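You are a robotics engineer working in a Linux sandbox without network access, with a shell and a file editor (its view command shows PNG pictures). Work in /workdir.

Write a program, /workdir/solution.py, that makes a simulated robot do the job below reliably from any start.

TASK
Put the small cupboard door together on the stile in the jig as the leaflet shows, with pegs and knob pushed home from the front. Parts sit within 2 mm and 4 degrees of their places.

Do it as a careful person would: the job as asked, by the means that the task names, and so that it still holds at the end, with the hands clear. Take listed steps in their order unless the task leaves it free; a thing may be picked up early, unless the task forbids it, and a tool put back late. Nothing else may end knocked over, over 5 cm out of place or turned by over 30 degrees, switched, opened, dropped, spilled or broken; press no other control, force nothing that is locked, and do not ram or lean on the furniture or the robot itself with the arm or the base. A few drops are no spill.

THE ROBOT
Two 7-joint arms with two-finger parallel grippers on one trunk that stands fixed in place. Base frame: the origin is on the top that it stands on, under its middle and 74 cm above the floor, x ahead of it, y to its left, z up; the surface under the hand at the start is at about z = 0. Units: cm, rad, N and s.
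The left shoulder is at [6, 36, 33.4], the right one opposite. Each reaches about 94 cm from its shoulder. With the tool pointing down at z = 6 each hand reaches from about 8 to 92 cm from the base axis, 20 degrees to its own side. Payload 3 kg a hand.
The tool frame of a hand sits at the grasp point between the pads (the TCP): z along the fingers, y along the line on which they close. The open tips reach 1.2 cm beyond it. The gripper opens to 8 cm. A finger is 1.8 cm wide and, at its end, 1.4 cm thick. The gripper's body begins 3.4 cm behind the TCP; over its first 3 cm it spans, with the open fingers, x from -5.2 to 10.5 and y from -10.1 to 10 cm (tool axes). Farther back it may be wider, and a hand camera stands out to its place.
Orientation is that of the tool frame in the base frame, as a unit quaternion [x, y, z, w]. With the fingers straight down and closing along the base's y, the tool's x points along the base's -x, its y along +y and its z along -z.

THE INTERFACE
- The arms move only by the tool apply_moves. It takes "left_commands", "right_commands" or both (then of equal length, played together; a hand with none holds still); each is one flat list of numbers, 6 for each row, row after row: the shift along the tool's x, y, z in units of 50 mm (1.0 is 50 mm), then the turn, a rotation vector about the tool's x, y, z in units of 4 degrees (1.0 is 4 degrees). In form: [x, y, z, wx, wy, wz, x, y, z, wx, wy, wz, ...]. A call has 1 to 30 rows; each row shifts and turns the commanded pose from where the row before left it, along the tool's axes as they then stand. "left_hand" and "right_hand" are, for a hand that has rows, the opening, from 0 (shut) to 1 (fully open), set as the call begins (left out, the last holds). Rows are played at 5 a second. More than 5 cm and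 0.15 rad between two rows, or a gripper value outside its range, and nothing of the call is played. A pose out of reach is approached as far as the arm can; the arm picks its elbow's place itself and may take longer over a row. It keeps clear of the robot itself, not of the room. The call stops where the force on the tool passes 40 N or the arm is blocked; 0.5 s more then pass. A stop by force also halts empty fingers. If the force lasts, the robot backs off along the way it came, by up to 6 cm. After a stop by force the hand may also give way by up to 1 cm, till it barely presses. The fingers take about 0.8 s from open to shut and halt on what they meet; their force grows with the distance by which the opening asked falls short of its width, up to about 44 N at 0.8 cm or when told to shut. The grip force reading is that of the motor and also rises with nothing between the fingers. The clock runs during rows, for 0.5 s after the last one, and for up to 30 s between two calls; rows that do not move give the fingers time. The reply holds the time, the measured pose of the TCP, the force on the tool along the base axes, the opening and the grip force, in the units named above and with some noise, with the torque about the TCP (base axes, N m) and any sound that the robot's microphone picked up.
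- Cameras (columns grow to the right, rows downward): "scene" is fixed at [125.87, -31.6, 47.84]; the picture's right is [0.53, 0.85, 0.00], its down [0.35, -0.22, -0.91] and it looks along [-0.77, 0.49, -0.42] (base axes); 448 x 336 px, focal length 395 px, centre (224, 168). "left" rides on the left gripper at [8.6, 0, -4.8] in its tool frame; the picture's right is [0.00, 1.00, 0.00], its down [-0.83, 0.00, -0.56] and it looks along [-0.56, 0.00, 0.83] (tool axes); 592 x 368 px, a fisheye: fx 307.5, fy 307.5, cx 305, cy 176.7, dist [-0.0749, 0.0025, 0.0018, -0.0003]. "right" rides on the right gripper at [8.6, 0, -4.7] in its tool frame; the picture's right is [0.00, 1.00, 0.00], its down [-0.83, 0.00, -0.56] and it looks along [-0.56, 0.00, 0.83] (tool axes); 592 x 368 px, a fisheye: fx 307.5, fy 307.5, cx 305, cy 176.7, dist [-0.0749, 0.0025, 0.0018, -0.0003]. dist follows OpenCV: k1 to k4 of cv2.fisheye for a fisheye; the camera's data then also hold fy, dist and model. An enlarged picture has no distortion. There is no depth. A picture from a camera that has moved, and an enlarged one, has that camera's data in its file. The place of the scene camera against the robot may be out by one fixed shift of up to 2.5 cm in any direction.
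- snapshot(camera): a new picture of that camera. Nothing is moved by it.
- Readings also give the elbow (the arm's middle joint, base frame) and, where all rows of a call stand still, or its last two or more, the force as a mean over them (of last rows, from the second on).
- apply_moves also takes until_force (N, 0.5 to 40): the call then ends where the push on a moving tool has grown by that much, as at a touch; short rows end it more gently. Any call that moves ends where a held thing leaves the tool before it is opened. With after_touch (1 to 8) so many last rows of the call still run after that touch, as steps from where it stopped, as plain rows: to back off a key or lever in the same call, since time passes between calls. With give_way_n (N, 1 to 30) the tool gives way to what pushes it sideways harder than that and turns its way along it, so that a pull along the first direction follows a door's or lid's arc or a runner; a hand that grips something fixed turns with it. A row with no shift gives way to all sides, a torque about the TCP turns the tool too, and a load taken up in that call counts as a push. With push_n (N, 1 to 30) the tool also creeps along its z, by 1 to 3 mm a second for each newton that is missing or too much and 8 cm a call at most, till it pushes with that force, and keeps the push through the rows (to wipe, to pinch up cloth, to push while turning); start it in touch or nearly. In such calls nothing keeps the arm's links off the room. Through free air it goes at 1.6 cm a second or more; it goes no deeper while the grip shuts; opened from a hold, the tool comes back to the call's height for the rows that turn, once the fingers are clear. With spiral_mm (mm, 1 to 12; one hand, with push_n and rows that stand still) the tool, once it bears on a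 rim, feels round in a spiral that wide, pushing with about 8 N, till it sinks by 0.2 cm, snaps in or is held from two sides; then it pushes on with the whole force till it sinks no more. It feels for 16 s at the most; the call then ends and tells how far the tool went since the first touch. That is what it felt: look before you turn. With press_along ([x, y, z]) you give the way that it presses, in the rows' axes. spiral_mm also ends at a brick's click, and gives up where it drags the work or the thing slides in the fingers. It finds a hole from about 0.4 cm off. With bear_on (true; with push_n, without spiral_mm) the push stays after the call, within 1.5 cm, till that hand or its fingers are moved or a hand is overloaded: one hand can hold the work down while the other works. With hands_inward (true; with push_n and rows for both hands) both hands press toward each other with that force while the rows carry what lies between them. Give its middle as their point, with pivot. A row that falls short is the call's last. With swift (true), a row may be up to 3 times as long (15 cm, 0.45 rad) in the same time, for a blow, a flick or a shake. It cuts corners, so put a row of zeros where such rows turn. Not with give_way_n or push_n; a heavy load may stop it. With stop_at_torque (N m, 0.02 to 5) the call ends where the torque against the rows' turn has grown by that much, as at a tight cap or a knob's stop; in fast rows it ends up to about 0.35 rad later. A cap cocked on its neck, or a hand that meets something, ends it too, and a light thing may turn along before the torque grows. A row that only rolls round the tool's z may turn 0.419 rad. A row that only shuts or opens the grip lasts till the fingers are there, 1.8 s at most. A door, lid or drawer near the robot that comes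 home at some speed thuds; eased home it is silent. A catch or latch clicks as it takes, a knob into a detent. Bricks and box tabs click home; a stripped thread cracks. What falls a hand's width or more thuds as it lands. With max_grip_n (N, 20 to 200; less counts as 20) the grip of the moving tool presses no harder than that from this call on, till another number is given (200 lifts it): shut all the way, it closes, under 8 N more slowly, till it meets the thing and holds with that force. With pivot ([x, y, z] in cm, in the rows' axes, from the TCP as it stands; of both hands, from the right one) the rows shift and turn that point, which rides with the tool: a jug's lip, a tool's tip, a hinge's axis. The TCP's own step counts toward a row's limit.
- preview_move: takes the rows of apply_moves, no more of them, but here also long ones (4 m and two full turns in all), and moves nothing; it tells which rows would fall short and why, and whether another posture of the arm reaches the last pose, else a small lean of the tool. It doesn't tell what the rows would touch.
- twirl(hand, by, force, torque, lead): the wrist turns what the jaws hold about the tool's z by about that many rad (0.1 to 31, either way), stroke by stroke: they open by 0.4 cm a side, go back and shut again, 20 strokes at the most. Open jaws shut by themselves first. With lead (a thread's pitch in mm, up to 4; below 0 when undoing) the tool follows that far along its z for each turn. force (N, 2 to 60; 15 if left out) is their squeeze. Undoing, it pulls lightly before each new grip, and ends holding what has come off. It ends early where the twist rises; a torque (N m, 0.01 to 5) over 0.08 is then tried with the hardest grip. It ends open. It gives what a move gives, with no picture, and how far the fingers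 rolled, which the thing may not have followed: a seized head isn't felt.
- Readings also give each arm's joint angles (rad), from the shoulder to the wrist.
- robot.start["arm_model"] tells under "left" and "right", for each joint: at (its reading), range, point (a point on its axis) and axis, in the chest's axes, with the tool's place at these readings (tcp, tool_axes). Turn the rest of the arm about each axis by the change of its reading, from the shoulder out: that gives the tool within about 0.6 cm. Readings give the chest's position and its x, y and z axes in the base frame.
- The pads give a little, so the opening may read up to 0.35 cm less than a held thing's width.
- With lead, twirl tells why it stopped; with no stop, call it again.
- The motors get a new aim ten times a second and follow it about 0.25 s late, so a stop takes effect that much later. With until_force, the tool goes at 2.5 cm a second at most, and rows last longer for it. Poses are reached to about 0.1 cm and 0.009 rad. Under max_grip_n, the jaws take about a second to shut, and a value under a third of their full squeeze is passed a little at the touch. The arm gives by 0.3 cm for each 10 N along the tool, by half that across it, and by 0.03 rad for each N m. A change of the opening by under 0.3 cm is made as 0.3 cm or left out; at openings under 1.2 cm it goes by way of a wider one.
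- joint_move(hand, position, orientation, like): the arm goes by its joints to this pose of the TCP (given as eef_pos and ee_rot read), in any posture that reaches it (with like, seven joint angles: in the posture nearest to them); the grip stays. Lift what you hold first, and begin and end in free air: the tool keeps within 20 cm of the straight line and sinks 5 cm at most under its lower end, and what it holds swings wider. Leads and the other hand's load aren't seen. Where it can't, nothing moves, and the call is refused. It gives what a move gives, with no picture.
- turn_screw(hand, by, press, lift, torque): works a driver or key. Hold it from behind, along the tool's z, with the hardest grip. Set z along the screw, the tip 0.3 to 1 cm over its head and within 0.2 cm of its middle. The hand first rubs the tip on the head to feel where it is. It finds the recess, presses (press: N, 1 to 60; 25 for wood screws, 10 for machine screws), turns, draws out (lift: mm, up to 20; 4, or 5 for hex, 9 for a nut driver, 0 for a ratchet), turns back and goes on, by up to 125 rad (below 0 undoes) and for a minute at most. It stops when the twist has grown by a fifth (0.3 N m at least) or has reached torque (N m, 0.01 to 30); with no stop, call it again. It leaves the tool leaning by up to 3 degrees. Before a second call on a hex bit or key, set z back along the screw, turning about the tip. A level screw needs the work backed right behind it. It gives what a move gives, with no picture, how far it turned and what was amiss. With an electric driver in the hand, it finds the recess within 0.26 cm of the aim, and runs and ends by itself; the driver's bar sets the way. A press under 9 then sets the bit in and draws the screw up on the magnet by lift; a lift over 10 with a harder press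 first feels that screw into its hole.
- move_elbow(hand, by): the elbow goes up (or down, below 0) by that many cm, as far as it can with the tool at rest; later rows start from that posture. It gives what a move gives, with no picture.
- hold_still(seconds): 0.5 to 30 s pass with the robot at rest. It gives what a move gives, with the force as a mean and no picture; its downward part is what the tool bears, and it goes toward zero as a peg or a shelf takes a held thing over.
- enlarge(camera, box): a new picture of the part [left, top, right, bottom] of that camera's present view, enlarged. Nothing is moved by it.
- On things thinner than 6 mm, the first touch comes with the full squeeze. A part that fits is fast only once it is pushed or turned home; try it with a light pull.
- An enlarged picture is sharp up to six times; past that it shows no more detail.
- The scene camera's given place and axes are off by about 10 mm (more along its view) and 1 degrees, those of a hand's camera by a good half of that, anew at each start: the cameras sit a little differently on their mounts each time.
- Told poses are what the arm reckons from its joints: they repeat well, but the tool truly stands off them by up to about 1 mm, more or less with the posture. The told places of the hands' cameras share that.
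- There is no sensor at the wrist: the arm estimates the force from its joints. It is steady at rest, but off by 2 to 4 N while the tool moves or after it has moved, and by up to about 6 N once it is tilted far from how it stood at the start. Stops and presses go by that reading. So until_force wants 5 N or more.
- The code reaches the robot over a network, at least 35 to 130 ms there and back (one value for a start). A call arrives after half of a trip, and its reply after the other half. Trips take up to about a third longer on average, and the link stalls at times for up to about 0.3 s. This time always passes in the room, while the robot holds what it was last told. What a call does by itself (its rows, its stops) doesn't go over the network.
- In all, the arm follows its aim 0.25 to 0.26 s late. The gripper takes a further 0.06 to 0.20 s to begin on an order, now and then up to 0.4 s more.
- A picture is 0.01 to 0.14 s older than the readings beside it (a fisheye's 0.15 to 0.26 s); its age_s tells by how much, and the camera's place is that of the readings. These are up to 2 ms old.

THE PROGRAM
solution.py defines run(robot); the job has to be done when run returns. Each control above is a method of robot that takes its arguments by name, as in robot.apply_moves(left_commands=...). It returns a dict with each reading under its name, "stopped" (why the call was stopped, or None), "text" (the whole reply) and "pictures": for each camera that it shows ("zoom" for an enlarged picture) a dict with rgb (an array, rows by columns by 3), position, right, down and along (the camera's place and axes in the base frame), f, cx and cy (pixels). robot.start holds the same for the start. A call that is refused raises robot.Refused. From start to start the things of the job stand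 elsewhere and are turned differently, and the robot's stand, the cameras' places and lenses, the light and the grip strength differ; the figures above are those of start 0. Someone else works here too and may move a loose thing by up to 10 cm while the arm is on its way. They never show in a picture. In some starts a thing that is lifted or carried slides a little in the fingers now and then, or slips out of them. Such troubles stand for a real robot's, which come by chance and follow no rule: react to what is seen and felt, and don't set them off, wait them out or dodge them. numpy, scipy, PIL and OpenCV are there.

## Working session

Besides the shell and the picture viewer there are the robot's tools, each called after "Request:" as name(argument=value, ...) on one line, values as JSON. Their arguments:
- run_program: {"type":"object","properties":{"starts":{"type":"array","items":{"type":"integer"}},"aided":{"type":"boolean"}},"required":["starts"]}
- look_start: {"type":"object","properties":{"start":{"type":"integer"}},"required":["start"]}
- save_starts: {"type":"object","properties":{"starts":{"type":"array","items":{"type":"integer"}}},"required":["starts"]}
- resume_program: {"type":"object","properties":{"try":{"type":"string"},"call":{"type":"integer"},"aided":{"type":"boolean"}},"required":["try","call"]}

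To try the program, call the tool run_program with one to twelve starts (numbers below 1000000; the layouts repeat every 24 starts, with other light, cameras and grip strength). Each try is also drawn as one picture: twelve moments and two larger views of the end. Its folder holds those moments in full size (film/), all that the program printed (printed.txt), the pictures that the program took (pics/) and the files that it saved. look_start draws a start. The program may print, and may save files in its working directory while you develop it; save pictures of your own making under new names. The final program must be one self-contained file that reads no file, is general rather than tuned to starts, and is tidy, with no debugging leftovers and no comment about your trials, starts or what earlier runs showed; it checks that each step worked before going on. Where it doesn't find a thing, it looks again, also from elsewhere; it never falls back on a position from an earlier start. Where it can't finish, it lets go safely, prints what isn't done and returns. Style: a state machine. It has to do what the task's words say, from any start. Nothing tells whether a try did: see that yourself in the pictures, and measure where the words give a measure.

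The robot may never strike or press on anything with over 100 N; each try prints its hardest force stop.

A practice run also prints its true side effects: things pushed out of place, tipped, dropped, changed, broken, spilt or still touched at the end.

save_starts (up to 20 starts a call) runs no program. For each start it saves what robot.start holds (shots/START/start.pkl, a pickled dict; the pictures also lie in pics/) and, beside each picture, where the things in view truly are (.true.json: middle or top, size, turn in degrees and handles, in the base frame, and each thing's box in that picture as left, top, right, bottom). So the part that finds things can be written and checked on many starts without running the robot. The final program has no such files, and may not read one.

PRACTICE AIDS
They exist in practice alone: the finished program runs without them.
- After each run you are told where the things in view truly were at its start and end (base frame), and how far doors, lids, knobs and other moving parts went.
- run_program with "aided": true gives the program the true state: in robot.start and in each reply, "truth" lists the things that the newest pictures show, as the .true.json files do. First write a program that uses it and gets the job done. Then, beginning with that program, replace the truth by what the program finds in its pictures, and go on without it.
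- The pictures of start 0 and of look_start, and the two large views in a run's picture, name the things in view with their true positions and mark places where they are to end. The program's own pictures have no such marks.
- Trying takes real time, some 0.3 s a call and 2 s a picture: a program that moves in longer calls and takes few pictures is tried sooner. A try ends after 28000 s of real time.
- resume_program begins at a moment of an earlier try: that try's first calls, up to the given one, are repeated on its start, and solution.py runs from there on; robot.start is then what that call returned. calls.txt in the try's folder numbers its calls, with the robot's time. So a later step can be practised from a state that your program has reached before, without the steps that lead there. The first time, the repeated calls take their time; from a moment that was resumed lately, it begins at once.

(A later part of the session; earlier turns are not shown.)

```bash
cd /workdir; cat src/b_shapes.py src/c_models.py
```

```text
# ----------------------------------------------------------------------------
# Shapes: boxes (for hiding and for clearance) and edges (for fitting)
# ----------------------------------------------------------------------------
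class Boxes:
    """A set of oriented boxes."""

    def __init__(self, poses=(), halves=()):
        self.poses = np.array(poses, float).reshape(-1, 4, 4)
        self.halves = np.array(halves, float).reshape(-1, 3)

    @staticmethod
    def span(x, y, z):
        low, high = np.sort(np.array([x, y, z], float), axis=1).T
        return Boxes([shift(*(low + high) / 2)], [(high - low) / 2])

    def __add__(self, other):
        return Boxes(np.concatenate([self.poses, other.poses]), np.concatenate([self.halves, other.halves]))

    def __len__(self):
        return len(self.halves)

    def at(self, m):
        return Boxes(m @ self.poses, self.halves)

    def grown(self, by):
        return Boxes(self.poses, np.maximum(self.halves + by, 0.01))

    def only(self, which):
        return Boxes(self.poses[which], self.halves[which])

    def local(self, points):
        """The points in each box's frame: (boxes, points, 3)."""
        return (points[None] - self.poses[:, None, :3, 3]) @ self.poses[:, :3, :3]

    def distances(self, points):
        """Signed distance of each point from each box: (boxes, points)."""
        d = np.abs(self.local(points)) - self.halves[:, None]
        return norm(np.maximum(d, 0), axis=2) + np.minimum(d.max(axis=2), 0)

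    def hide(self, eye, points):
        """Which of the points lie behind a box, seen from the eye."""
        hidden = np.zeros(len(points), bool)
        for m, half in zip(self.poses, self.halves):
            start = (eye - m[:3, 3]) @ m[:3, :3]
            way = (points - eye) @ m[:3, :3]
            way[np.abs(way) < 1e-9] = 1e-9
            middle, width = -start / way, half / np.abs(way)
            enter, leave = (middle - width).max(axis=1), (middle + width).min(axis=1)
            hidden |= (enter < leave) & (enter < 1) & (leave > 0)
        return hidden

    def gaps(self, places, others):
        """For each place of this set, a lower bound of its distance from the other boxes."""
        mine = places[:, None] @ self.poses[None]
        best = np.full(len(places), 5.0)
        if not len(others) or not len(self) or not len(places):
            return best
        near = others.distances(mine[..., :3, 3].reshape(-1, 3)).reshape(len(others), len(places), -1)
        o, n, k = np.nonzero(near - norm(self.halves, axis=1) < 3)
        back = others.poses[o, :3, :3].transpose(0, 2, 1)
        rot = back @ mine[n, k, :3, :3]
        t = np.einsum("nab,nb->na", back, mine[n, k, :3, 3] - others.poses[o, :3, 3])
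        a, b, size = others.halves[o], self.halves[k], np.abs(rot)
        gap = np.maximum((np.abs(t) - a - np.einsum("nab,nb->na", size, b)).max(axis=1),
                         (np.abs(np.einsum("nab,na->nb", rot, t)) - b
                          - np.einsum("nab,na->nb", size, a)).max(axis=1))
        for i, j in itertools.product(range(3), range(3)):
            i1, i2, j1, j2 = (i + 1) % 3, (i + 2) % 3, (j + 1) % 3, (j + 2) % 3
            length = np.hypot(rot[:, i1, j], rot[:, i2, j])
            across = (np.abs(t[:, i2] * rot[:, i1, j] - t[:, i1] * rot[:, i2, j])
                      - a[:, i1] * size[:, i2, j] - a[:, i2] * size[:, i1, j]
                      - b[:, j1] * size[:, i, j2] - b[:, j2] * size[:, i, j1])
            gap = np.where(length > 0.05, np.maximum(gap, across / np.maximum(length, 0.05)), gap)
        np.minimum.at(best, n, gap)
        return best


class Shape:
    """The boxes that fill a thing, and its edges.

    An edge is its two ends, the normals of its two faces and, where the thing stands out
    by its colour, the way toward the warmer side.
    """

    def __init__(self):
        self.boxes = Boxes()
        self.edges = np.zeros((0, 5, 3))
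        self.smooth = np.zeros(0, bool)

    def edge(self, a, b, one, two, smooth=False, warm=(0, 0, 0)):
        self.edges = np.concatenate([self.edges, [[a, b, unit(one), unit(two), unit(warm)]]])
        self.smooth = np.append(self.smooth, smooth)

    def place(self, m):
        self.boxes = self.boxes.at(m)
        self.edges = self.edges @ m[:3, :3].T
        self.edges[:, :2] += m[:3, 3]

    def block(self, x, y, z, skip=None, tone=0, solid=True):
        """A box with its twelve edges, less those round the face whose normal is skip."""
        box = Boxes.span(x, y, z)
        if solid:
            self.boxes += box
        middle, half = box.poses[0, :3, 3], box.halves[0]
        for k, s, t in itertools.product(range(3), (-1, 1), (-1, 1)):
            along, one, two = np.eye(3)[k], s * np.eye(3)[(k + 1) % 3], t * np.eye(3)[(k + 2) % 3]
            if skip is None or max(one @ skip, two @ skip) < 0.5:
                self.edge(middle + (one + two - along) * half, middle + (one + two + along) * half,
                          one, two, warm=-tone * (one + two))

    def mark(self, corners, normal):
        """The closed outline of an opening in a face."""
        for a, b in zip(corners, np.roll(corners, -1, axis=0)):
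            self.edge(a, b, normal, normal)

    def hole(self, middle, normal, radius):
        one = unit(np.cross(normal, X))
        angles = np.arange(20)[:, None] * math.pi / 10
        ring = np.cos(angles) * one + np.sin(angles) * np.cross(normal, one)
        self.mark(np.array(middle) + 1.008 * radius * ring, normal)

    def loft(self, rings, smooth=False, ends=(True, True), tone=0):
        """The skin over rings of corners that follow one another along an axis."""
        rings = np.array(rings, float)
        axis = unit(rings[-1].mean(axis=0) - rings[0].mean(axis=0))
        after = np.roll(rings, -1, axis=1)
        faces = unit(np.cross(after[:-1] - rings[:-1], rings[1:] - rings[:-1]))
        outward = rings[0, 0] + after[0, 0] + rings[1, 0] + after[1, 0] - 2 * (rings[0] + rings[1]).mean(axis=0)
        faces *= np.sign(faces[0, 0] @ outward)
        count = rings.shape[1]
        for r, k in itertools.product(range(len(rings)), range(count)):
            first, last = r == 0, r == len(rings) - 1
            if not last:
                one, two = faces[r, k - 1], faces[r, k]
                self.edge(rings[r, k], rings[r + 1, k], one, two, smooth, -tone * (one + two))
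            if (ends[0] or not first) and (ends[1] or not last):
                one, two = -axis if first else faces[r - 1, k], axis if last else faces[r, k]
                self.edge(rings[r, k], after[r, k], one, two, warm=-tone * (one + two))

    @functools.lru_cache
    def probes(self, depth, count):
        """Points that lie so deep under the skin (outside, if below 0), the most spread out first."""
        rng = np.random.default_rng(0)
        corners = np.concatenate([carry(m, CORNERS * h) for m, h in zip(self.boxes.poses, self.boxes.halves)])
        cloud = rng.uniform(corners.min(axis=0) - 1, corners.max(axis=0) + 1, (30000, 3))
        cloud = cloud[np.abs(self.boxes.distances(cloud).min(axis=0) + depth) < 0.06]
        far, chosen = norm(cloud - cloud.mean(axis=0), axis=1) + 100, []
        for _ in range(count):
            chosen.append(cloud[far.argmax()])
            far = np.minimum(far, norm(cloud - chosen[-1], axis=1))
        return np.array(chosen)

    def turned(self, profile):
        """A lathe-turned thing along y, from pairs of y and radius."""
        angles = np.arange(36) * math.pi / 18
        self.loft([np.column_stack([r * np.cos(angles), np.full(36, y), r * np.sin(angles)])
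                   for y, r in profile], smooth=True, tone=1)
        for (y0, r0), (y1, r1) in zip(profile, profile[1:]):
            if abs(y1 - y0) > 0.1:
                r = min(r0, r1)
                for k in range(4):
                    slab = Boxes.span((-0.92 * r, 0.92 * r), (y0, y1), (-0.38 * r, 0.38 * r))
                    self.boxes += slab.at(turn(Y, k * math.pi / 4))


def oblong(x, y, z):
    return np.array([[x[0], y[0], z], [x[1], y[0], z], [x[1], y[1], z], [x[0], y[1], z]], float)


def both(half, middle=0.0):
    return middle - half, middle + half


class Body:
    """A shape at a pose in the base frame, or riding on another body."""

    def __init__(self, kind, shape, place, base=None):
        self.kind, self.shape, self.base, self.place = kind, shape, base, place

    @property
    def pose(self):
        return self.place if self.base is None else self.base.pose @ self.place

    @pose.setter
    def pose(self, m):
        self.place = m if self.base is None else inv(self.base.pose) @ m

    def ride(self, base):
        m = self.pose
        self.base = base
        self.pose = m

    def lineage(self):
        return [self] + (self.base.lineage() if self.base else [])

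    @property
    def boxes(self):
        return self.shape.boxes.at(self.pose)

    @property
    def middle(self):
        return self.pose[:3, 3]


def boxes_of(bodies):
    return sum((b.boxes for b in bodies), Boxes())


# ----------------------------------------------------------------------------
# The things of the job. Board frame: x along the stiles, y from the door's
# front to its back, z up from the table.
# ----------------------------------------------------------------------------
DECK = 1.4                                   # top of the board
HINGE_AT = shift(0, 5, 6)                    # the hinge stile in the board frame
JOINTS = (-10.0, 0.0, 10.0)                  # mortises along a stile
SOCKETS = [(-25.0, y) for y in (-10.0, -1.0, 8.0)]
SOCKET_TOP = 4.0
PANEL_RACKS = [(25.0, 4.0), (25.0, 11.5)]
PEG_CRADLES = [(x, -11.5) for x in (18.5, 23.0, 27.5, 32.0)]
KNOB_CRADLE = (25.0, -4.5)
CRADLE_TOP = 3.2
SHANK = 1.9                                  # length of a peg's or the knob's shank
GROOVE = 0.32                                # half the width of a groove
HOLE = 0.3                                   # from a stile's middle to its holes
RACKS = {"stile": [shift(0, -11, 3) @ turn(X, math.pi)], "panel": [shift(x, y, 6.45) for x, y in PANEL_RACKS],
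         "peg": [shift(x, y, CRADLE_TOP) for x, y in PEG_CRADLES], "knob": [shift(*KNOB_CRADLE, CRADLE_TOP)]}
LEAFLET_SLOPE = shift(0, 0, 0.15) @ turn(X, 60.5 * DEG)


def stile_shape(holes, foot=-1.6):
    """Mortises and groove toward +z."""
    s = Shape()
    s.block(both(13), both(1), (foot, 1.6), tone=1)
    s.boxes = (Boxes.span(both(13), both(1), (foot, 1.0)) + Boxes.span(both(13), (-1, -0.42), (foot, 1.6))
               + Boxes.span(both(13), (0.42, 1), (foot, 1.6)))
    side = [(-11.04, 0.42), (-8.96, 0.42), (-8.96, GROOVE), (-1.04, GROOVE), (-1.04, 0.42)]
    side += [(-x, y) for x, y in side[::-1]]
    s.mark([(x, y, 1.6) for x, y in side] + [(x, -y, 1.6) for x, y in side[::-1]], Z)
    for face in (-1, 1):
        for x in (-11.04, -8.96, -1.04, 1.04, 8.96, 11.04):
            s.edge((x, face * GROOVE, 1.6), (x, face * GROOVE, 1.0), -face * Y, -face * Y)
        for x in holes:
            s.hole((x, face, HOLE), face * Y, 0.33 if x else 0.38)
    return s


def rail_shape(grooves=()):
    """Length along z, width along x, with grooves on the named sides."""
    s = Shape()
    s.block(both(1.6), both(1), both(4.5), tone=1)
    for end in (-1, 1):
        s.boxes += Boxes.span(both(1), both(0.4), (4.4 * end, 6.8 * end))
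        s.loft([oblong(both(1), both(0.4), 4.5 * end), oblong(both(1), both(0.4), 6.75 * end),
                oblong(both(0.85), both(0.25), 6.9 * end)], ends=(False, True), tone=1)
        for face in (-1, 1):
            s.hole((0, 0.4 * face, (6.1 - HOLE) * end), face * Y, 0.335)
    for side, y in itertools.product(grooves, both(GROOVE)):
        s.edge((1.6 * side, y, -4.5), (1.6 * side, y, 4.5), side * X, side * X)
        for end in (-1, 1):
            s.edge((1.6 * side, y, 4.5 * end), (side, y, 4.5 * end), end * Z, end * Z)
    return s


def panel_shape():
    """Height along z, width along x, a raised field on both faces."""
    s = Shape()
    s.block(both(3.92), both(0.25), both(5.05), tone=1)
    s.boxes += Boxes.span(both(2.25), both(0.65), both(3.4)) + Boxes.span(both(2.65), both(0.45), both(3.8))
    return s


def pin_shape(head, radius):
    """The shank along +y from the shoulder at the origin."""
    s = Shape()
    s.turned(head + [(0, radius), (SHANK - 0.15, radius), (SHANK, radius - 0.15)])
    return s


def board_shape():
    s = Shape()
    s.boxes += Boxes.span(both(35), both(17), (0, DECK))
    for a, b in zip(oblong(both(35), both(17), DECK), np.roll(oblong(both(35), both(17), DECK), -1, axis=0)):
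        s.edge(a, b, Z, Z, warm=np.cross(b - a, Z))
    s.block(both(14), (2.8, 7.2), (DECK, 5.2), skip=-Z)
    s.block(both(14), (6.03, 7.2), (5.2, 7.2), skip=-Z)
    for x, y in SOCKETS:
        s.block(both(2.4, x), both(1.6, y), (DECK, SOCKET_TOP), skip=-Z)
        s.mark(oblong(both(1.05, x), both(0.44, y), SOCKET_TOP), Z)
    for (x, y), side in itertools.product(PANEL_RACKS, (-1, 1)):
        s.block((x + 3.03 * side, x + 4.83 * side), both(1.1, y), (DECK, 3.9), skip=-Z, solid=False)
        for inner, across in ((4.0, both(1.1, y)), (3.03, (y - 1.1, y - 0.3)), (3.03, (y + 0.3, y + 1.1))):
            s.boxes += Boxes.span((x + inner * side, x + 4.83 * side), across, (DECK, 3.9))
    for (x, y), side in itertools.product(PEG_CRADLES + [KNOB_CRADLE], (-1, 1)):
        s.block((x + 0.33 * side, x + 0.8 * side), (y + 0.4, y + 1.7), (DECK, CRADLE_TOP), skip=-Z)
    for x, y in PEG_CRADLES:
        s.boxes += Boxes.span(both(0.25, x), (y - 0.9, y - 0.3), (DECK, 2.55))
    s.boxes += Boxes.span(both(0.25, KNOB_CRADLE[0]), both(0.3, KNOB_CRADLE[1] - 1.65), (DECK, 2.1))
    return s


def leaflet_shape():
    """The sheet rises from its front edge, at the origin, toward +y."""
    s = Shape()
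    s.mark(oblong(both(21), (0, 29.7), 0), Z)
    s.boxes += Boxes.span(both(21), (0, 30.3), (-0.5, 0))
    s.place(LEAFLET_SLOPE)
    for y in (3, 7, 11, 15):
        s.boxes += Boxes.span(both(21), (y, 19.3), (0, 1.7 * y))
    return s


BOARD, LEAFLET = board_shape(), leaflet_shape()
HINGE_STILE, KNOB_STILE = stile_shape(JOINTS[::2], foot=-0.8), stile_shape(JOINTS)
RAIL, END_RAIL, MIDDLE_RAIL, PANEL = rail_shape(), rail_shape([1]), rail_shape([-1, 1]), panel_shape()
PEG = pin_shape([(-1.2, 0.45), (-0.95, 0.65), (0, 0.65)], 0.3)
KNOB = pin_shape([(-2.4, 0.6), (-2.0, 1.1), (-1.3, 1.1), (-0.7, 0.55), (0, 0.9)], 0.35)

# The hand in its tool frame: body, flange, wrist knob, counter box, camera and its stalk.
HAND = (Boxes.span(both(2.1), (-10.2, 10.2), (-11, -3.4)) + Boxes.span(both(3.1), both(6), (-11.5, -7))
        + Boxes.span(both(4.2), both(4.2), (-17, -11.3)) + Boxes.span((-5.2, -2), both(1.8), (-8.5, -4.5))
        + Boxes.span((0, 9), both(2.4), (-16, -11.5)).at(turn(Z, 225 * DEG))
        + Boxes.span(both(1.6), both(1.6), both(1.4)).at(shift(9.6, 0, -7) @ turn(Y, -34 * DEG))
        + Boxes.span((2, 9), both(0.6), (-10, -7)))
CAMERA_MOUNT = frame(np.array([-0.562, 0, 0.827]), np.array([-0.827, 0, -0.562]), (8.6, 0, -4.75))


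def fingers(gap):
    boxes = Boxes()
    for side in (-1, 1):
        boxes += Boxes.span(both(0.9), (side * gap / 2, side * (gap / 2 + 1.4)), (-1.0, 1.2))
        boxes += Boxes.span(both(1.0), (side * (gap / 2 + 0.6), side * (gap / 2 + 2.0)), (-1.9, -0.9))
        boxes += Boxes.span(both(1.1), (side * (gap / 2 + 1.1), side * (gap / 2 + 2.65)), (-3.5, -1.9))
    return boxes
```

```bash
cd /workdir; cat src/d_vision.py
```

```text
# ----------------------------------------------------------------------------
# Pictures and the fitting of shapes to their edges
# ----------------------------------------------------------------------------
class Lens:
    """How a camera truly sits against its told pose, and the board's warmth in it."""

    def __init__(self):
        self.fix, self.blue = np.eye(4), -0.24


class View:
    """One picture as that of a pinhole camera."""

    def __init__(self, picture, lens, robot_boxes=None):
        rgb = np.asarray(picture["rgb"])
        self.f, self.centre = float(picture["f"]), np.array([picture["cx"], picture["cy"]]) - 0.5
        self.valid = np.ones(rgb.shape[:2], bool)
        if picture.get("model") == "fisheye":
            old = np.array([[self.f, 0, self.centre[0]], [0, picture["fy"], self.centre[1]], [0, 0, 1]])
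            self.f, self.centre = 0.8 * self.f, np.array([400.0, 260.0])
            new = np.array([[self.f, 0, self.centre[0]], [0, self.f, self.centre[1]], [0, 0, 1]])
            maps = cv2.fisheye.initUndistortRectifyMap(old, np.array(picture["dist"], float), np.eye(3),
                                                       new, (800, 520), cv2.CV_32FC1)
            self.valid = cv2.remap(np.ones(rgb.shape[:2], np.float32), *maps, cv2.INTER_LINEAR) > 0.99
            rgb = cv2.remap(rgb, *maps, cv2.INTER_LINEAR)
        self.rgb, self.lens = rgb, lens
        self.robot_boxes = Boxes() if robot_boxes is None else robot_boxes
        axes = np.column_stack([picture["right"], picture["down"], picture["along"]])
        self.told = pose(Rotation.from_matrix(axes).as_matrix(), picture["position"])
        self.sway, self.base = np.eye(4), None
        soft = cv2.GaussianBlur(rgb.astype(np.float32), (0, 0), 0.7)
        logs = np.log(soft + 12)
        self.warmth = logs[..., 0] - logs[..., 2]
        self.redness = logs[..., 0] - logs[..., 1]
        self.light = soft.mean(axis=2)
        self.layers = np.dstack([np.sqrt(self.light + 8) / 7, self.warmth, self.redness])

    @property
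    def pose(self):
        m = self.told @ self.lens.fix @ self.sway
        return m if self.base is None else self.base.pose @ m

    def ride(self, base, home):
        """From now on keep to the body as it was seen at its home pose."""
        self.base, self.told = base, inv(home) @ self.told
        return self

    @property
    def eye(self):
        return self.pose[:3, 3]

    def project(self, points):
        """Pixels of the points, and which of them are in the picture."""
        p = carry(inv(self.pose), points)
        pixels = self.centre + self.f * p[..., :2] / np.maximum(p[..., 2:], 0.5)
        rows, columns = self.valid.shape
        inside = ((p[..., 2] > 0.5) & (pixels[..., 0] > 1) & (pixels[..., 1] > 1)
                  & (pixels[..., 0] < columns - 2) & (pixels[..., 1] < rows - 2))
        return pixels, inside & self.pick(self.valid, pixels)

    @staticmethod
    def pick(image, pixels):
        column = np.clip(pixels[..., 0] + 0.5, 0, image.shape[1] - 1).astype(int)
        row = np.clip(pixels[..., 1] + 0.5, 0, image.shape[0] - 1).astype(int)
        return image[row, column]

    def covered(self, boxes):
        """The pixels that the boxes cover."""
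        mask = np.zeros(self.valid.shape, np.uint8)
        for m, half in zip(inv(self.pose) @ boxes.poses, boxes.halves):
            p = carry(m, CORNERS * half)
            ahead, behind = p[p[:, 2] > 1], p[p[:, 2] <= 1]
            if len(ahead):
                cuts = [a + (b - a) * (a[2] - 1) / (a[2] - b[2]) for a in ahead for b in behind]
                p = np.vstack([ahead] + cuts)
                pixels = np.clip(self.centre + self.f * p[:, :2] / p[:, 2:], -3e4, 3e4)
                cv2.fillConvexPoly(mask, cv2.convexHull(pixels.round().astype(np.int32)), 1)
        return mask > 0

    def blue(self, board, around):
        """The warmth of the board's blue in this picture."""
        points = carry(board.pose, grid(np.arange(-33, 34, 1.5), np.arange(-15, 16, 1.5), [DECK + 0.05]))
        pixels, seen = self.project(points)
        seen[seen] = ~(boxes_of(around) + self.robot_boxes).hide(self.eye, points[seen])
        if seen.sum() > 30:
            self.lens.blue = float(np.percentile(self.pick(self.warmth, pixels[seen]), 45))
        return self.lens.blue

    def outline(self, body, screens, count=400, by_colour=False):
        """Points on the body's visible edges (in its frame) and the edges' normals in the picture.

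        by_colour takes only the outline against the ground, with the normals toward the warmer side.
        """
        edges = body.shape.edges
        sight = unit(carry(inv(body.pose), self.eye) - edges[:, :2].mean(axis=1))
        one, two = (sight * edges[:, 2]).sum(axis=1), (sight * edges[:, 3]).sum(axis=1)
        thin = np.minimum(np.abs(one), np.abs(two)) < 0.06
        rim = one * two < 0
        keep = np.where(body.shape.smooth, rim, (np.maximum(one, two) > 0.06) & (rim | ~thin))
        if by_colour:
            keep &= edges[:, 4].any(axis=1) & (rim | (one == two))
        edges = edges[keep]
        ends = carry(inv(self.pose) @ body.pose, edges[:, :2])
        lengths = norm(edges[:, 1] - edges[:, 0], axis=1)
        seen = norm(np.cross(ends[:, 1] - ends[:, 0], unit(ends.mean(axis=1))), axis=1)
        marks = np.concatenate([[0], np.cumsum(seen)])
        if marks[-1] < 1e-6:
            return np.zeros((0, 3)), np.zeros((0, 2))
        step = max(marks[-1] / (4 * count), 3 * norm(ends, axis=2).min() / self.f)
        places = np.arange(step / 2, marks[-1], step)
        which = np.searchsorted(marks, places) - 1
        share = (places - marks[which]) / seen[which]
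        way = edges[which, 1] - edges[which, 0]
        points = edges[which, 0] + share[:, None] * way
        world = carry(body.pose, points)
        pixels, good = self.project(world)
        ahead, _ = self.project(carry(body.pose, points + 0.02 * way / lengths[which, None]))
        good[good] = ~(screens.grown(-0.03) + self.robot_boxes).hide(self.eye, world[good])
        chosen = np.nonzero(good)[0]
        if len(chosen) > count:
            chosen = chosen[np.linspace(0, len(chosen) - 1, count).astype(int)]
        normals = unit(ahead - pixels)[:, ::-1] * [1, -1]
        if by_colour:
            aside, _ = self.project(carry(body.pose, points + 0.02 * edges[which, 4]))
            normals *= np.sign(((aside - pixels) * normals).sum(axis=1))[:, None]
        return points[chosen], normals[chosen]

    def edges_near(self, pixels, normals, reach, by_colour=False):
        """Offsets and strengths of the clearest edges that cross each normal."""
        stride = max(1.0, reach / 14)
        offsets = np.arange(-math.ceil(reach / stride) - 2, math.ceil(reach / stride) + 3) * stride
        layers = self.layers if stride < 1.5 else cv2.GaussianBlur(self.layers, (0, 0), 0.5 * stride)
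        tangents = normals[:, ::-1] * [-1, 1]
        strips = []
        for aside in (-2 * stride, 0, 2 * stride):
            grid = (pixels + aside * tangents)[:, None] + offsets[:, None] * normals[:, None]
            strip = cv2.remap(layers, grid.astype(np.float32), None, cv2.INTER_LINEAR,
                              borderMode=cv2.BORDER_REPLICATE)
            strips.append(strip[:, 2:] - strip[:, :-2])
        if by_colour:
            slope = 0.6 * np.min([strip[..., 1] for strip in strips], axis=0)
        else:
            slope = norm(sum(strips), axis=2) / 3 - 0.5 * norm(strips[0] - strips[2], axis=2)
        before, here, after = slope[:, :-2], slope[:, 1:-1], slope[:, 2:]
        peaks = np.where((here >= before) & (here > after), here, 0)
        best = np.argsort(-peaks, axis=1)[:, :4]
        before, here, after, strength = (np.take_along_axis(a, best, 1) for a in (before, here, after, peaks))
        fine = 0.5 * (after - before) / np.maximum(2 * here - before - after, 1e-6)
        return offsets[2:-2][best] + stride * np.clip(fine, -0.5, 0.5), strength


FAINT = 0.035


def fit(views, slack, around=(), rough=(), reach=(0.3, 0.15, 0.08), count=300):
    """Move bodies, lenses and views till the bodies' edges meet those in the views.

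    slack maps each of them to how far it may go: six numbers in its own frame, a pair of a frame
    and such numbers, or None for a body that only goes along with its base. rough and reach list
    how far, in cm, each round looks: first for steps in colour, then for any edge.
    Returns for each body the share of its visible edge points that lie on an edge, and their number.
    """
    bodies = [thing for thing in slack if isinstance(thing, Body)]
    things = [thing for thing in slack if slack[thing] is not None]
    fields = [{Lens: "fix", View: "sway"}.get(type(thing), "place") for thing in things]
    column = {thing: 6 * k for k, thing in enumerate(things)}
    state, origin, pivot, widths = np.zeros(6 * len(things)), {}, {}, []
    for thing, field in zip(things, fields):
        given = slack[thing]
        pivot[thing] = inv(thing.pose) @ given[0] if len(given) == 2 else np.eye(4)
        origin[thing] = thing.place if field == "place" else np.eye(4)
        widths.append(np.maximum(given[1] if len(given) == 2 else given, 1e-5))
        if field != "place":
            state[column[thing]:column[thing] + 6] = untwist(getattr(thing, field))
    stiffness = 1 / np.concatenate(widths + [np.zeros(0)]) ** 2

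    tally = {}
    for span, by_colour in [(r, True) for r in rough] + [(r, False) for r in reach]:
        screens = boxes_of(bodies + [b for b in around if b not in slack])
        groups = []
        for view, body in itertools.product(views, bodies):
            points, normals = view.outline(body, screens, count, by_colour)
            if len(points) >= 4:
                world = carry(body.pose, points)
                pixels, _ = view.project(world)
                width = max(3.0, span * view.f / np.median(norm(world - view.eye, axis=1)))
                offsets, strength = view.edges_near(pixels, normals, width, by_colour)
                aims = (pixels * normals).sum(axis=1)[:, None] + offsets
                groups.append((view, body, points, normals, aims, strength, width))
        for share in (0.7, 0.5, 0.3, 0.2) if things else (0.2,):
            square, pull = np.diag(stiffness), -stiffness * state
            tally = {body: np.zeros(2) for body in bodies}
            for view, body, points, normals, aims, strength, width in groups:
                p = carry(inv(view.pose) @ body.pose, points)
                pixels = view.centre + view.f * p[:, :2] / p[:, 2:]
                misses = aims - (pixels * normals).sum(axis=1)[:, None]
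                scale = max(0.9, share * width)
                belief = np.clip(strength / 0.12, 0, 1) * (strength > FAINT) / (1 + (misses / scale) ** 2) ** 2
                miss = np.take_along_axis(misses, belief.argmax(axis=1)[:, None], 1)[:, 0]
                weight = belief.max(axis=1) / max(1.0, 0.5 * scale) ** 2 * min(1.0, 120 / len(points))
                near = max(1.3, 0.03 * view.f / np.median(p[:, 2]))
                tally[body] += ((np.abs(misses) < near) & (strength > FAINT)).any(axis=1).sum(), len(points)
                grad = np.column_stack([normals, -(normals * p[:, :2]).sum(axis=1) / p[:, 2]]) * view.f / p[:, 2:]
                blocks = [(column[c], -np.hstack([grad, np.cross(p, grad)])) for c in (view.lens, view) if c in column]
                for mover, sign in [(b, 1) for b in body.lineage()] + [(view.base, -1)]:
                    if mover in column:
                        into = inv(mover.pose @ pivot[mover]) @ view.pose
                        turned = grad @ into[:3, :3].T
                        blocks.append((column[mover], sign * np.hstack([turned, np.cross(carry(into, p), turned)])))
                for i, a in blocks:
                    pull[i:i + 6] += a.T @ (weight * miss)
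                    for j, b in blocks:
                        square[i:i + 6, j:j + 6] += a.T @ (weight[:, None] * b)
            state += np.linalg.solve(square, pull)
            for thing, field in zip(things, fields):
                step = twist(state[column[thing]:column[thing] + 6])
                setattr(thing, field, origin[thing] @ pivot[thing] @ step @ inv(pivot[thing]))
    return {body: (float(hits / max(total, 1)), int(total)) for body, (hits, total) in tally.items()}


def overall(shares):
    """The share of all edge points of a fit that lie on an edge."""
    return sum(share * count for share, count in shares) / max(1, sum(count for _, count in shares))
```

```bash
cd /workdir; cat src/e_robot.py
```

```text
# ----------------------------------------------------------------------------
# The arms: clearance, paths, moves and pictures
# ----------------------------------------------------------------------------
class Trouble(Exception):
    """A step did not work."""


class Arm(Body):
    """One arm. As a body it is its tool frame, on which a held part rides."""

    def __init__(self, name, model, chest):
        super().__init__(name, None, np.eye(4))
        self.name, self.chain = name, Chain(model, chest)
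        self.lens = Lens()
        self.q, self.gap, self.force = self.chain.at, 8.0, np.zeros(3)
        self.load, self.hold = None, None     # the part in the hand, and how it was taken
        shoulder, _, upper, elbow, wrist, _, flange = self.chain.points
        bend, side, back = self.chain.axes[3], self.chain.axes[5], -self.chain.tool[:3, 2]
        fore = self.chain.axes[4] * np.sign(self.chain.axes[4] @ (wrist - elbow))
        balls = [(1, shoulder + s * (upper - shoulder), 6.3) for s in (0.45, 0.7, 0.95)]
        balls += [(2, elbow + s * bend, 5.8) for s in (-6, 0, 6)]
        balls += [(4, wrist - s * fore + t * side, r) for s, t, r in
                  ((35, 0, 5.8), (29, 0, 5.8), (23, 0, 5.6), (18, 5, 4.6), (12, 8, 4), (6, 9, 4), (0, 8, 5.2))]
        balls += [(5, wrist + s * side, 5.2) for s in (-1, 3)]
        balls += [(5, flange + s * back, 4.8) for s in (7.5, 11, 14.5)]
        self.ball_links, self.ball_points, self.ball_radii = (np.array(c) for c in zip(*balls))
        self.column = Boxes.span(both(8, shoulder[0]), both(8, shoulder[1]), (0, shoulder[2] + 6))
        self.column += Boxes.span((shoulder[0] - 16, shoulder[0] + 9), both(10, shoulder[1]), (0, 14))

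    def balls(self, links):
        m = links[:, self.ball_links]
        return np.einsum("nkab,kb->nka", m[..., :3, :3], self.ball_points) + m[..., :3, 3]

    def limbs(self, q=None, swell=0.9):
        """Boxes round the links."""
        links = self.chain.links(self.q if q is None else q)
        poses = links[0, self.ball_links].copy()
        poses[:, :3, 3] = self.balls(links)[0]
        return Boxes(poses, swell * self.ball_radii[:, None] * np.ones(3))

    @property
    def boxes(self):
        return (HAND + fingers(self.gap)).at(self.pose) + self.limbs()


class Rig:
    """The robot, and the bodies that it has to keep clear of."""

    def __init__(self, robot):
        self.robot, self.rng = robot, np.random.default_rng(1)
        start = robot.start
        chest = pose(np.array(start["chest axes"]).T, start["chest position"])
        self.arms = self.left, self.right = [Arm(n, start["arm_model"][n], chest) for n in ("left", "right")]
        self.scene_lens = Lens()
        self.cameras = start["pictures"]
        self.room = (Boxes.span((-40, 140), both(120), (-20, 0)) + Boxes.span((-20, 3), both(3), (0, 110))
                     + Boxes.span((-40, 6), both(26), (0, 15)) + self.left.column + self.right.column)
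        self.bodies, self.unseen = [], Boxes()
        self.read(start)

    def other(self, arm):
        return self.right if arm is self.left else self.left

    def read(self, reply):
        for arm in self.arms:
            if arm.name + "_eef_pos" in reply:
                arm.pose = pose(Rotation.from_quat(reply[arm.name + "_ee_rot"]).as_matrix(),
                                reply[arm.name + "_eef_pos"])
                arm.q = np.array(reply[arm.name + "_joint angles"])
                arm.gap = reply[arm.name + "_finger_gap"]
                arm.force = np.array(reply[arm.name + "_wrist_force"])
        return reply

    # -- clearance -----------------------------------------------------------
    def obstacles(self, arm, ignore=(), alone=False):
        bodies = [b for b in self.bodies if b not in ignore and arm not in b.lineage()]
        return self.room + self.unseen + boxes_of(bodies) + (Boxes() if alone else self.other(arm).boxes.grown(1.0))

    def shell(self, arm, gap=None):
        """The hand with what it holds, in the tool frame."""
        boxes = HAND + fingers(arm.gap if gap is None else gap)
        return boxes + arm.load.shape.boxes.at(arm.load.place) if arm.load else boxes

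    def clearance(self, arm, q, shell, obstacles):
        """How far hand and links stay from the obstacles in each posture; links count as 1.5 cm thicker."""
        links = arm.chain.links(q)
        tools, balls = links[:, 6] @ arm.chain.tool, arm.balls(links)
        gaps = obstacles.distances(balls[:, 2:].reshape(-1, 3)).min(axis=0).reshape(len(links), -1)
        gaps = (gaps - arm.ball_radii[2:]).min(axis=1) - 1.5
        own = np.einsum("nba,nkb->nka", tools[:, :3, :3], balls[:, :11] - tools[:, None, :3, 3])
        own = (shell + HAND).distances(own.reshape(-1, 3)).min(axis=0).reshape(len(links), -1) - arm.ball_radii[:11]
        return np.minimum(np.minimum(gaps, own.min(axis=1) - 0.5), shell.gaps(tools, obstacles))

    def postures(self, arm, goals, tries=8):
        """Postures for each goal, (goals, tries, 7), and how awkward each is (inf where it falls short)."""
        goals = np.reshape(goals, (-1, 4, 4))
        chain = arm.chain
        seeds = np.tile(chain.at, (len(goals), tries, 1))
        way = goals[:, :3, 3] - 15 * goals[:, :3, 2] - chain.points[0]
        seeds[..., 0] = chain.axes[0, 2] * np.arctan2(way[:, 1], way[:, 0])[:, None]
        seeds[..., 1:6] = 0.5, 0, 1.8, 0, 1.2
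        seeds[..., 6] = np.resize([0.8, -2.4, -0.8], tries)
        seeds[:, 4:, :6] += self.rng.normal(size=seeds[:, 4:, :6].shape) * [0.3, 0.2, 0.4, 0.2, 1.0, 0.4]
        seeds[:, 3] = arm.q
        q, ok = chain.solve(np.repeat(goals, tries, axis=0), seeds, 36, 0.08)
        cost = (4 * np.maximum(0.45 - chain.room(q), 0) + 0.8 * np.abs(q[:, 2]) + 0.2 * np.abs(q[:, 4])
                + 3 * np.maximum(0.85 - q[:, 3], 0) + 2 * np.maximum(0.35 - q[:, 5], 0))
        ok &= (chain.room(q) > 0.12) & (q[:, 3] > 0.6)
        return q.reshape(len(goals), tries, 7), np.where(ok, cost, np.inf).reshape(len(goals), tries)

    def reachable(self, arm, goals, shell, obstacles, margin, tries=8):
        """For each goal the best posture that is clear, and its awkwardness."""
        q, cost = self.postures(arm, goals, tries)
        ok = np.isfinite(cost)
        if ok.any():
            cost[ok] = np.where(self.clearance(arm, q[ok], shell, obstacles) > margin, cost[ok], np.inf)
        best = (cost + 0.1 * norm(q - arm.q, axis=2)).argmin(axis=1)
        rows = np.arange(len(q))
        return q[rows, best], cost[rows, best]

    # -- moves ---------------------------------------------------------------
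    def leg_is_clear(self, arm, a, b, shell, obstacles, margins):
        share = np.linspace(0, 1, 4 + int(np.abs(b - a) @ [30, 30, 20, 20, 10, 10, 5]))
        q = a + share[:, None] * (b - a)
        path = arm.chain.forward(q)[:, :3, 3]
        way = unit(path[-1] - path[0])
        along = np.clip((path - path[0]) @ way, 0, norm(path[-1] - path[0]))
        if (norm(path - path[0] - along[:, None] * way, axis=1).max() > 17
                or path[:, 2].min() < min(path[0, 2], path[-1, 2]) - 4):
            return False
        need = np.minimum(2.0, np.minimum(margins[0] + 0.15 * norm(path - path[0], axis=1),
                                          margins[1] + 0.15 * norm(path - path[-1], axis=1)))
        return all((self.clearance(arm, q[part], shell, obstacles) > need[part]).all()
                   for part in (slice(2, None, 5), slice(None)))

    def route(self, arm, goal, barred):
        """Postures that lead to the goal posture in clear joint moves."""
        shell, obstacles = self.shell(arm), self.obstacles(arm)
        nodes = np.array([arm.q, goal])
        for count in (0, 20, 60):
            if count:
                ends = arm.chain.forward(nodes[:2])
                shares = np.concatenate([[0, 0, 1, 1, 0.5, 0.5], self.rng.uniform(0, 1, count)])
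                seeds = arm.q + shares[:, None] * (goal - arm.q)
                aims = arm.chain.forward(seeds)
                aims[:, :3, 3] = ends[0, :3, 3] + shares[:, None] * (ends[1, :3, 3] - ends[0, :3, 3])
                aims[:6, 2, 3] += 6, 16, 6, 16, 8, 20
                aims[6:, :3, 3] += self.rng.normal(size=(count, 3)) * [7, 7, 0]
                aims[6:, 2, 3] = self.rng.uniform(22, 48, count)
                extra = arm.chain.solve(aims, seeds, 12)[0]
                extra = extra[(self.clearance(arm, extra, shell, obstacles) > 1.5) & (arm.chain.room(extra) > 0.1)]
                nodes = np.vstack([nodes, extra])
            margins = np.minimum(2.0, self.clearance(arm, nodes, shell, obstacles) - 0.25)
            costs = norm(nodes[:, None] - nodes[None], axis=2) + 1.0
            for a, b in barred:
                costs[np.ix_(norm(nodes - a, axis=1) < 0.1, norm(nodes - b, axis=1) < 0.1)] = np.inf
            clear = set()
            for _ in range(60):
                _, before = dijkstra(costs, indices=0, return_predecessors=True)
                if before[1] < 0:
                    break
                path = [1]
                while path[0]:
                    path.insert(0, before[path[0]])
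                for a, b in zip(path, path[1:]):
                    if (a, b) not in clear and not self.leg_is_clear(arm, nodes[a], nodes[b], shell, obstacles,
                                                                     margins[[a, b]]):
                        costs[a, b] = np.inf
                        break
                    clear.add((a, b))
                else:
                    return nodes[path[1:]]
        raise Trouble(f"no clear way for the {arm.name} arm")

    def travel(self, arm, goal):
        """Go through free air to the goal posture."""
        barred = []
        for _ in range(5):
            for q in self.route(arm, goal, barred):
                aim = arm.chain.forward(q)[0]
                try:
                    reply = self.read(self.robot.joint_move(
                        hand=arm.name, position=aim[:3, 3].tolist(), like=q.tolist(),
                        orientation=Rotation.from_matrix(aim[:3, :3]).as_quat().tolist()))
                except self.robot.Refused:
                    barred.append((arm.q, q))
                    break
                if reply["stopped"] or apart(arm.pose, aim)[0] > 1:
                    raise Trouble(f"the {arm.name} arm was stopped on its way: {reply['stopped']}")
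            else:
                self.read(self.robot.hold_still(seconds=0.7))
                return
        raise Trouble(f"the {arm.name} arm refuses every way")

    def go(self, arm, goal, margin=0.5):
        q, cost = self.reachable(arm, goal, self.shell(arm), self.obstacles(arm), margin, 24)
        if not np.isfinite(cost[0]):
            raise Trouble(f"out of the {arm.name} arm's reach")
        self.travel(arm, q[0])

    def play(self, arm, rows, **options):
        """Play rows of shifts (cm) and turns (rad); the reply is that of the last call made."""
        rows = np.reshape(rows, (-1, 6)) / ([5.0] * 3 + [4 * DEG] * 3)
        for first in range(0, len(rows), 30):
            options[arm.name + "_commands"] = rows[first:first + 30].ravel().tolist()
            reply = self.read(self.robot.apply_moves(**options))
            if reply["stopped"]:
                break
        return reply

    @staticmethod
    def rows(start, goal, step):
        far, angle = apart(start, goal)
        count = max(1, math.ceil(far / step), math.ceil(angle / min(0.1, 0.08 * step)))
        marks = [between(start, goal, k / count) for k in range(count + 1)]
        return [untwist(inv(a) @ b) for a, b in zip(marks, marks[1:])]

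    def glide(self, arm, goal, step=1.5, **options):
        """Move the tool on a straight line, by so many cm a row. Tells whether nothing stopped it."""
        return not self.play(arm, self.rows(arm.pose, goal, step), **options)["stopped"]

    def settle(self, arm, goal, step=1.5, within=0.025):
        """Glide through free air, then take up what is left of the error."""
        for _ in range(4):
            if not self.glide(arm, goal, step):
                raise Trouble(f"the {arm.name} hand met something")
            far, angle = apart(arm.pose, goal)
            if far < within and angle < within / 6:
                break
        if far > 0.4 or angle > 0.04:
            raise Trouble(f"the {arm.name} hand falls short")

    def jaws(self, arm, gap, **options):
        self.play(arm, np.zeros((1, 6)), **{arm.name + "_hand": float(np.clip(gap / 8, 0, 1))}, **options)

    # -- pictures ------------------------------------------------------------
    def view_of(self, picture, arm):
        own = Boxes() if arm is None else (HAND.only([0]) + fingers(arm.gap)).at(arm.pose)
        others = boxes_of([a for a in self.arms if a is not arm])
        return View(picture, arm.lens if arm else self.scene_lens, own.grown(0.12) + others)

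    def picture(self, arm, points):
        """An enlarged picture of the points by the arm's camera, or by the scene camera for None."""
        name = arm.name if arm else "scene"
        data = self.cameras[name]
        camera = arm.pose @ CAMERA_MOUNT @ arm.lens.fix if arm else View(data, self.scene_lens).pose
        p = carry(inv(camera), points)
        corners = np.clip(p[:, :2] / np.maximum(p[:, 2:], 0.5), -0.95, 0.95)
        corners = grid(*np.transpose([corners.min(axis=0), corners.max(axis=0)]))
        if arm:
            angle = np.arctan(norm(corners, axis=1))[:, None]
            corners = unit(corners) * angle * (1 + data["dist"][0] * angle ** 2)
        size = np.array(data["rgb"].shape[1::-1])
        pixels = corners * data["f"] + [data["cx"], data["cy"]]
        low, high = np.clip(pixels.min(axis=0), 0, size), np.clip(pixels.max(axis=0), 0, size)
        half = np.clip((high - low) / 2, size / 12, 190)
        middle = np.clip((low + high) / 2, np.minimum(half, size / 2), np.maximum(size - half, size / 2))
        box = np.concatenate([np.maximum(middle - half, 0), np.minimum(middle + half, size)])
        return self.view_of(self.robot.enlarge(camera=name, box=box.round().astype(int).tolist())["pictures"]["zoom"], arm)

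    def viewpoint(self, arm, target, eyes, penalties=None, unlike=()):
        """A clear posture from which the arm's camera, at one of the eyes, looks at the target.

        Cameras that are turned as in the views named by unlike count as worse.
        """
        goals, costs = [], []
        for k, eye in enumerate(eyes):
            aim = frame(target - eye, np.cross(target - eye, [0.6, 0.8, 0.01]), eye)
            for roll in np.arange(10) * math.pi / 5:
                camera = aim @ turn(Z, roll) @ turn(X, -0.08)
                goals.append(camera @ inv(CAMERA_MOUNT))
                costs.append((0 if penalties is None else penalties[k])
                             + sum(max(0, camera[:3, 1] @ v.told[:3, 1]) ** 2 for v in unlike))
        goals, costs = np.array(goals), np.array(costs, float)
        shell, obstacles = self.shell(arm), self.obstacles(arm)
        keep = (goals[:, 2, 2] < 0.2) & (shell.gaps(goals, obstacles) > 2)
        if not keep.any():
            return None, np.inf
        q, cost = self.reachable(arm, goals[keep], shell, obstacles, 1.5, 5)
        cost += costs[keep] + 0.3 * norm(q - arm.q, axis=1)
        return q[cost.argmin()], cost.min()

    def park(self, arm, unless_above=np.inf):
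        """Draw the arm back, high on its own side."""
        goal = frame(-Z, Y, arm.chain.points[0] * [1, 1.35, 0] + [33, 0, 46])
        if apart(arm.pose, goal)[0] > 3 and arm.middle[2] < unless_above:
            self.go(arm, goal)
```

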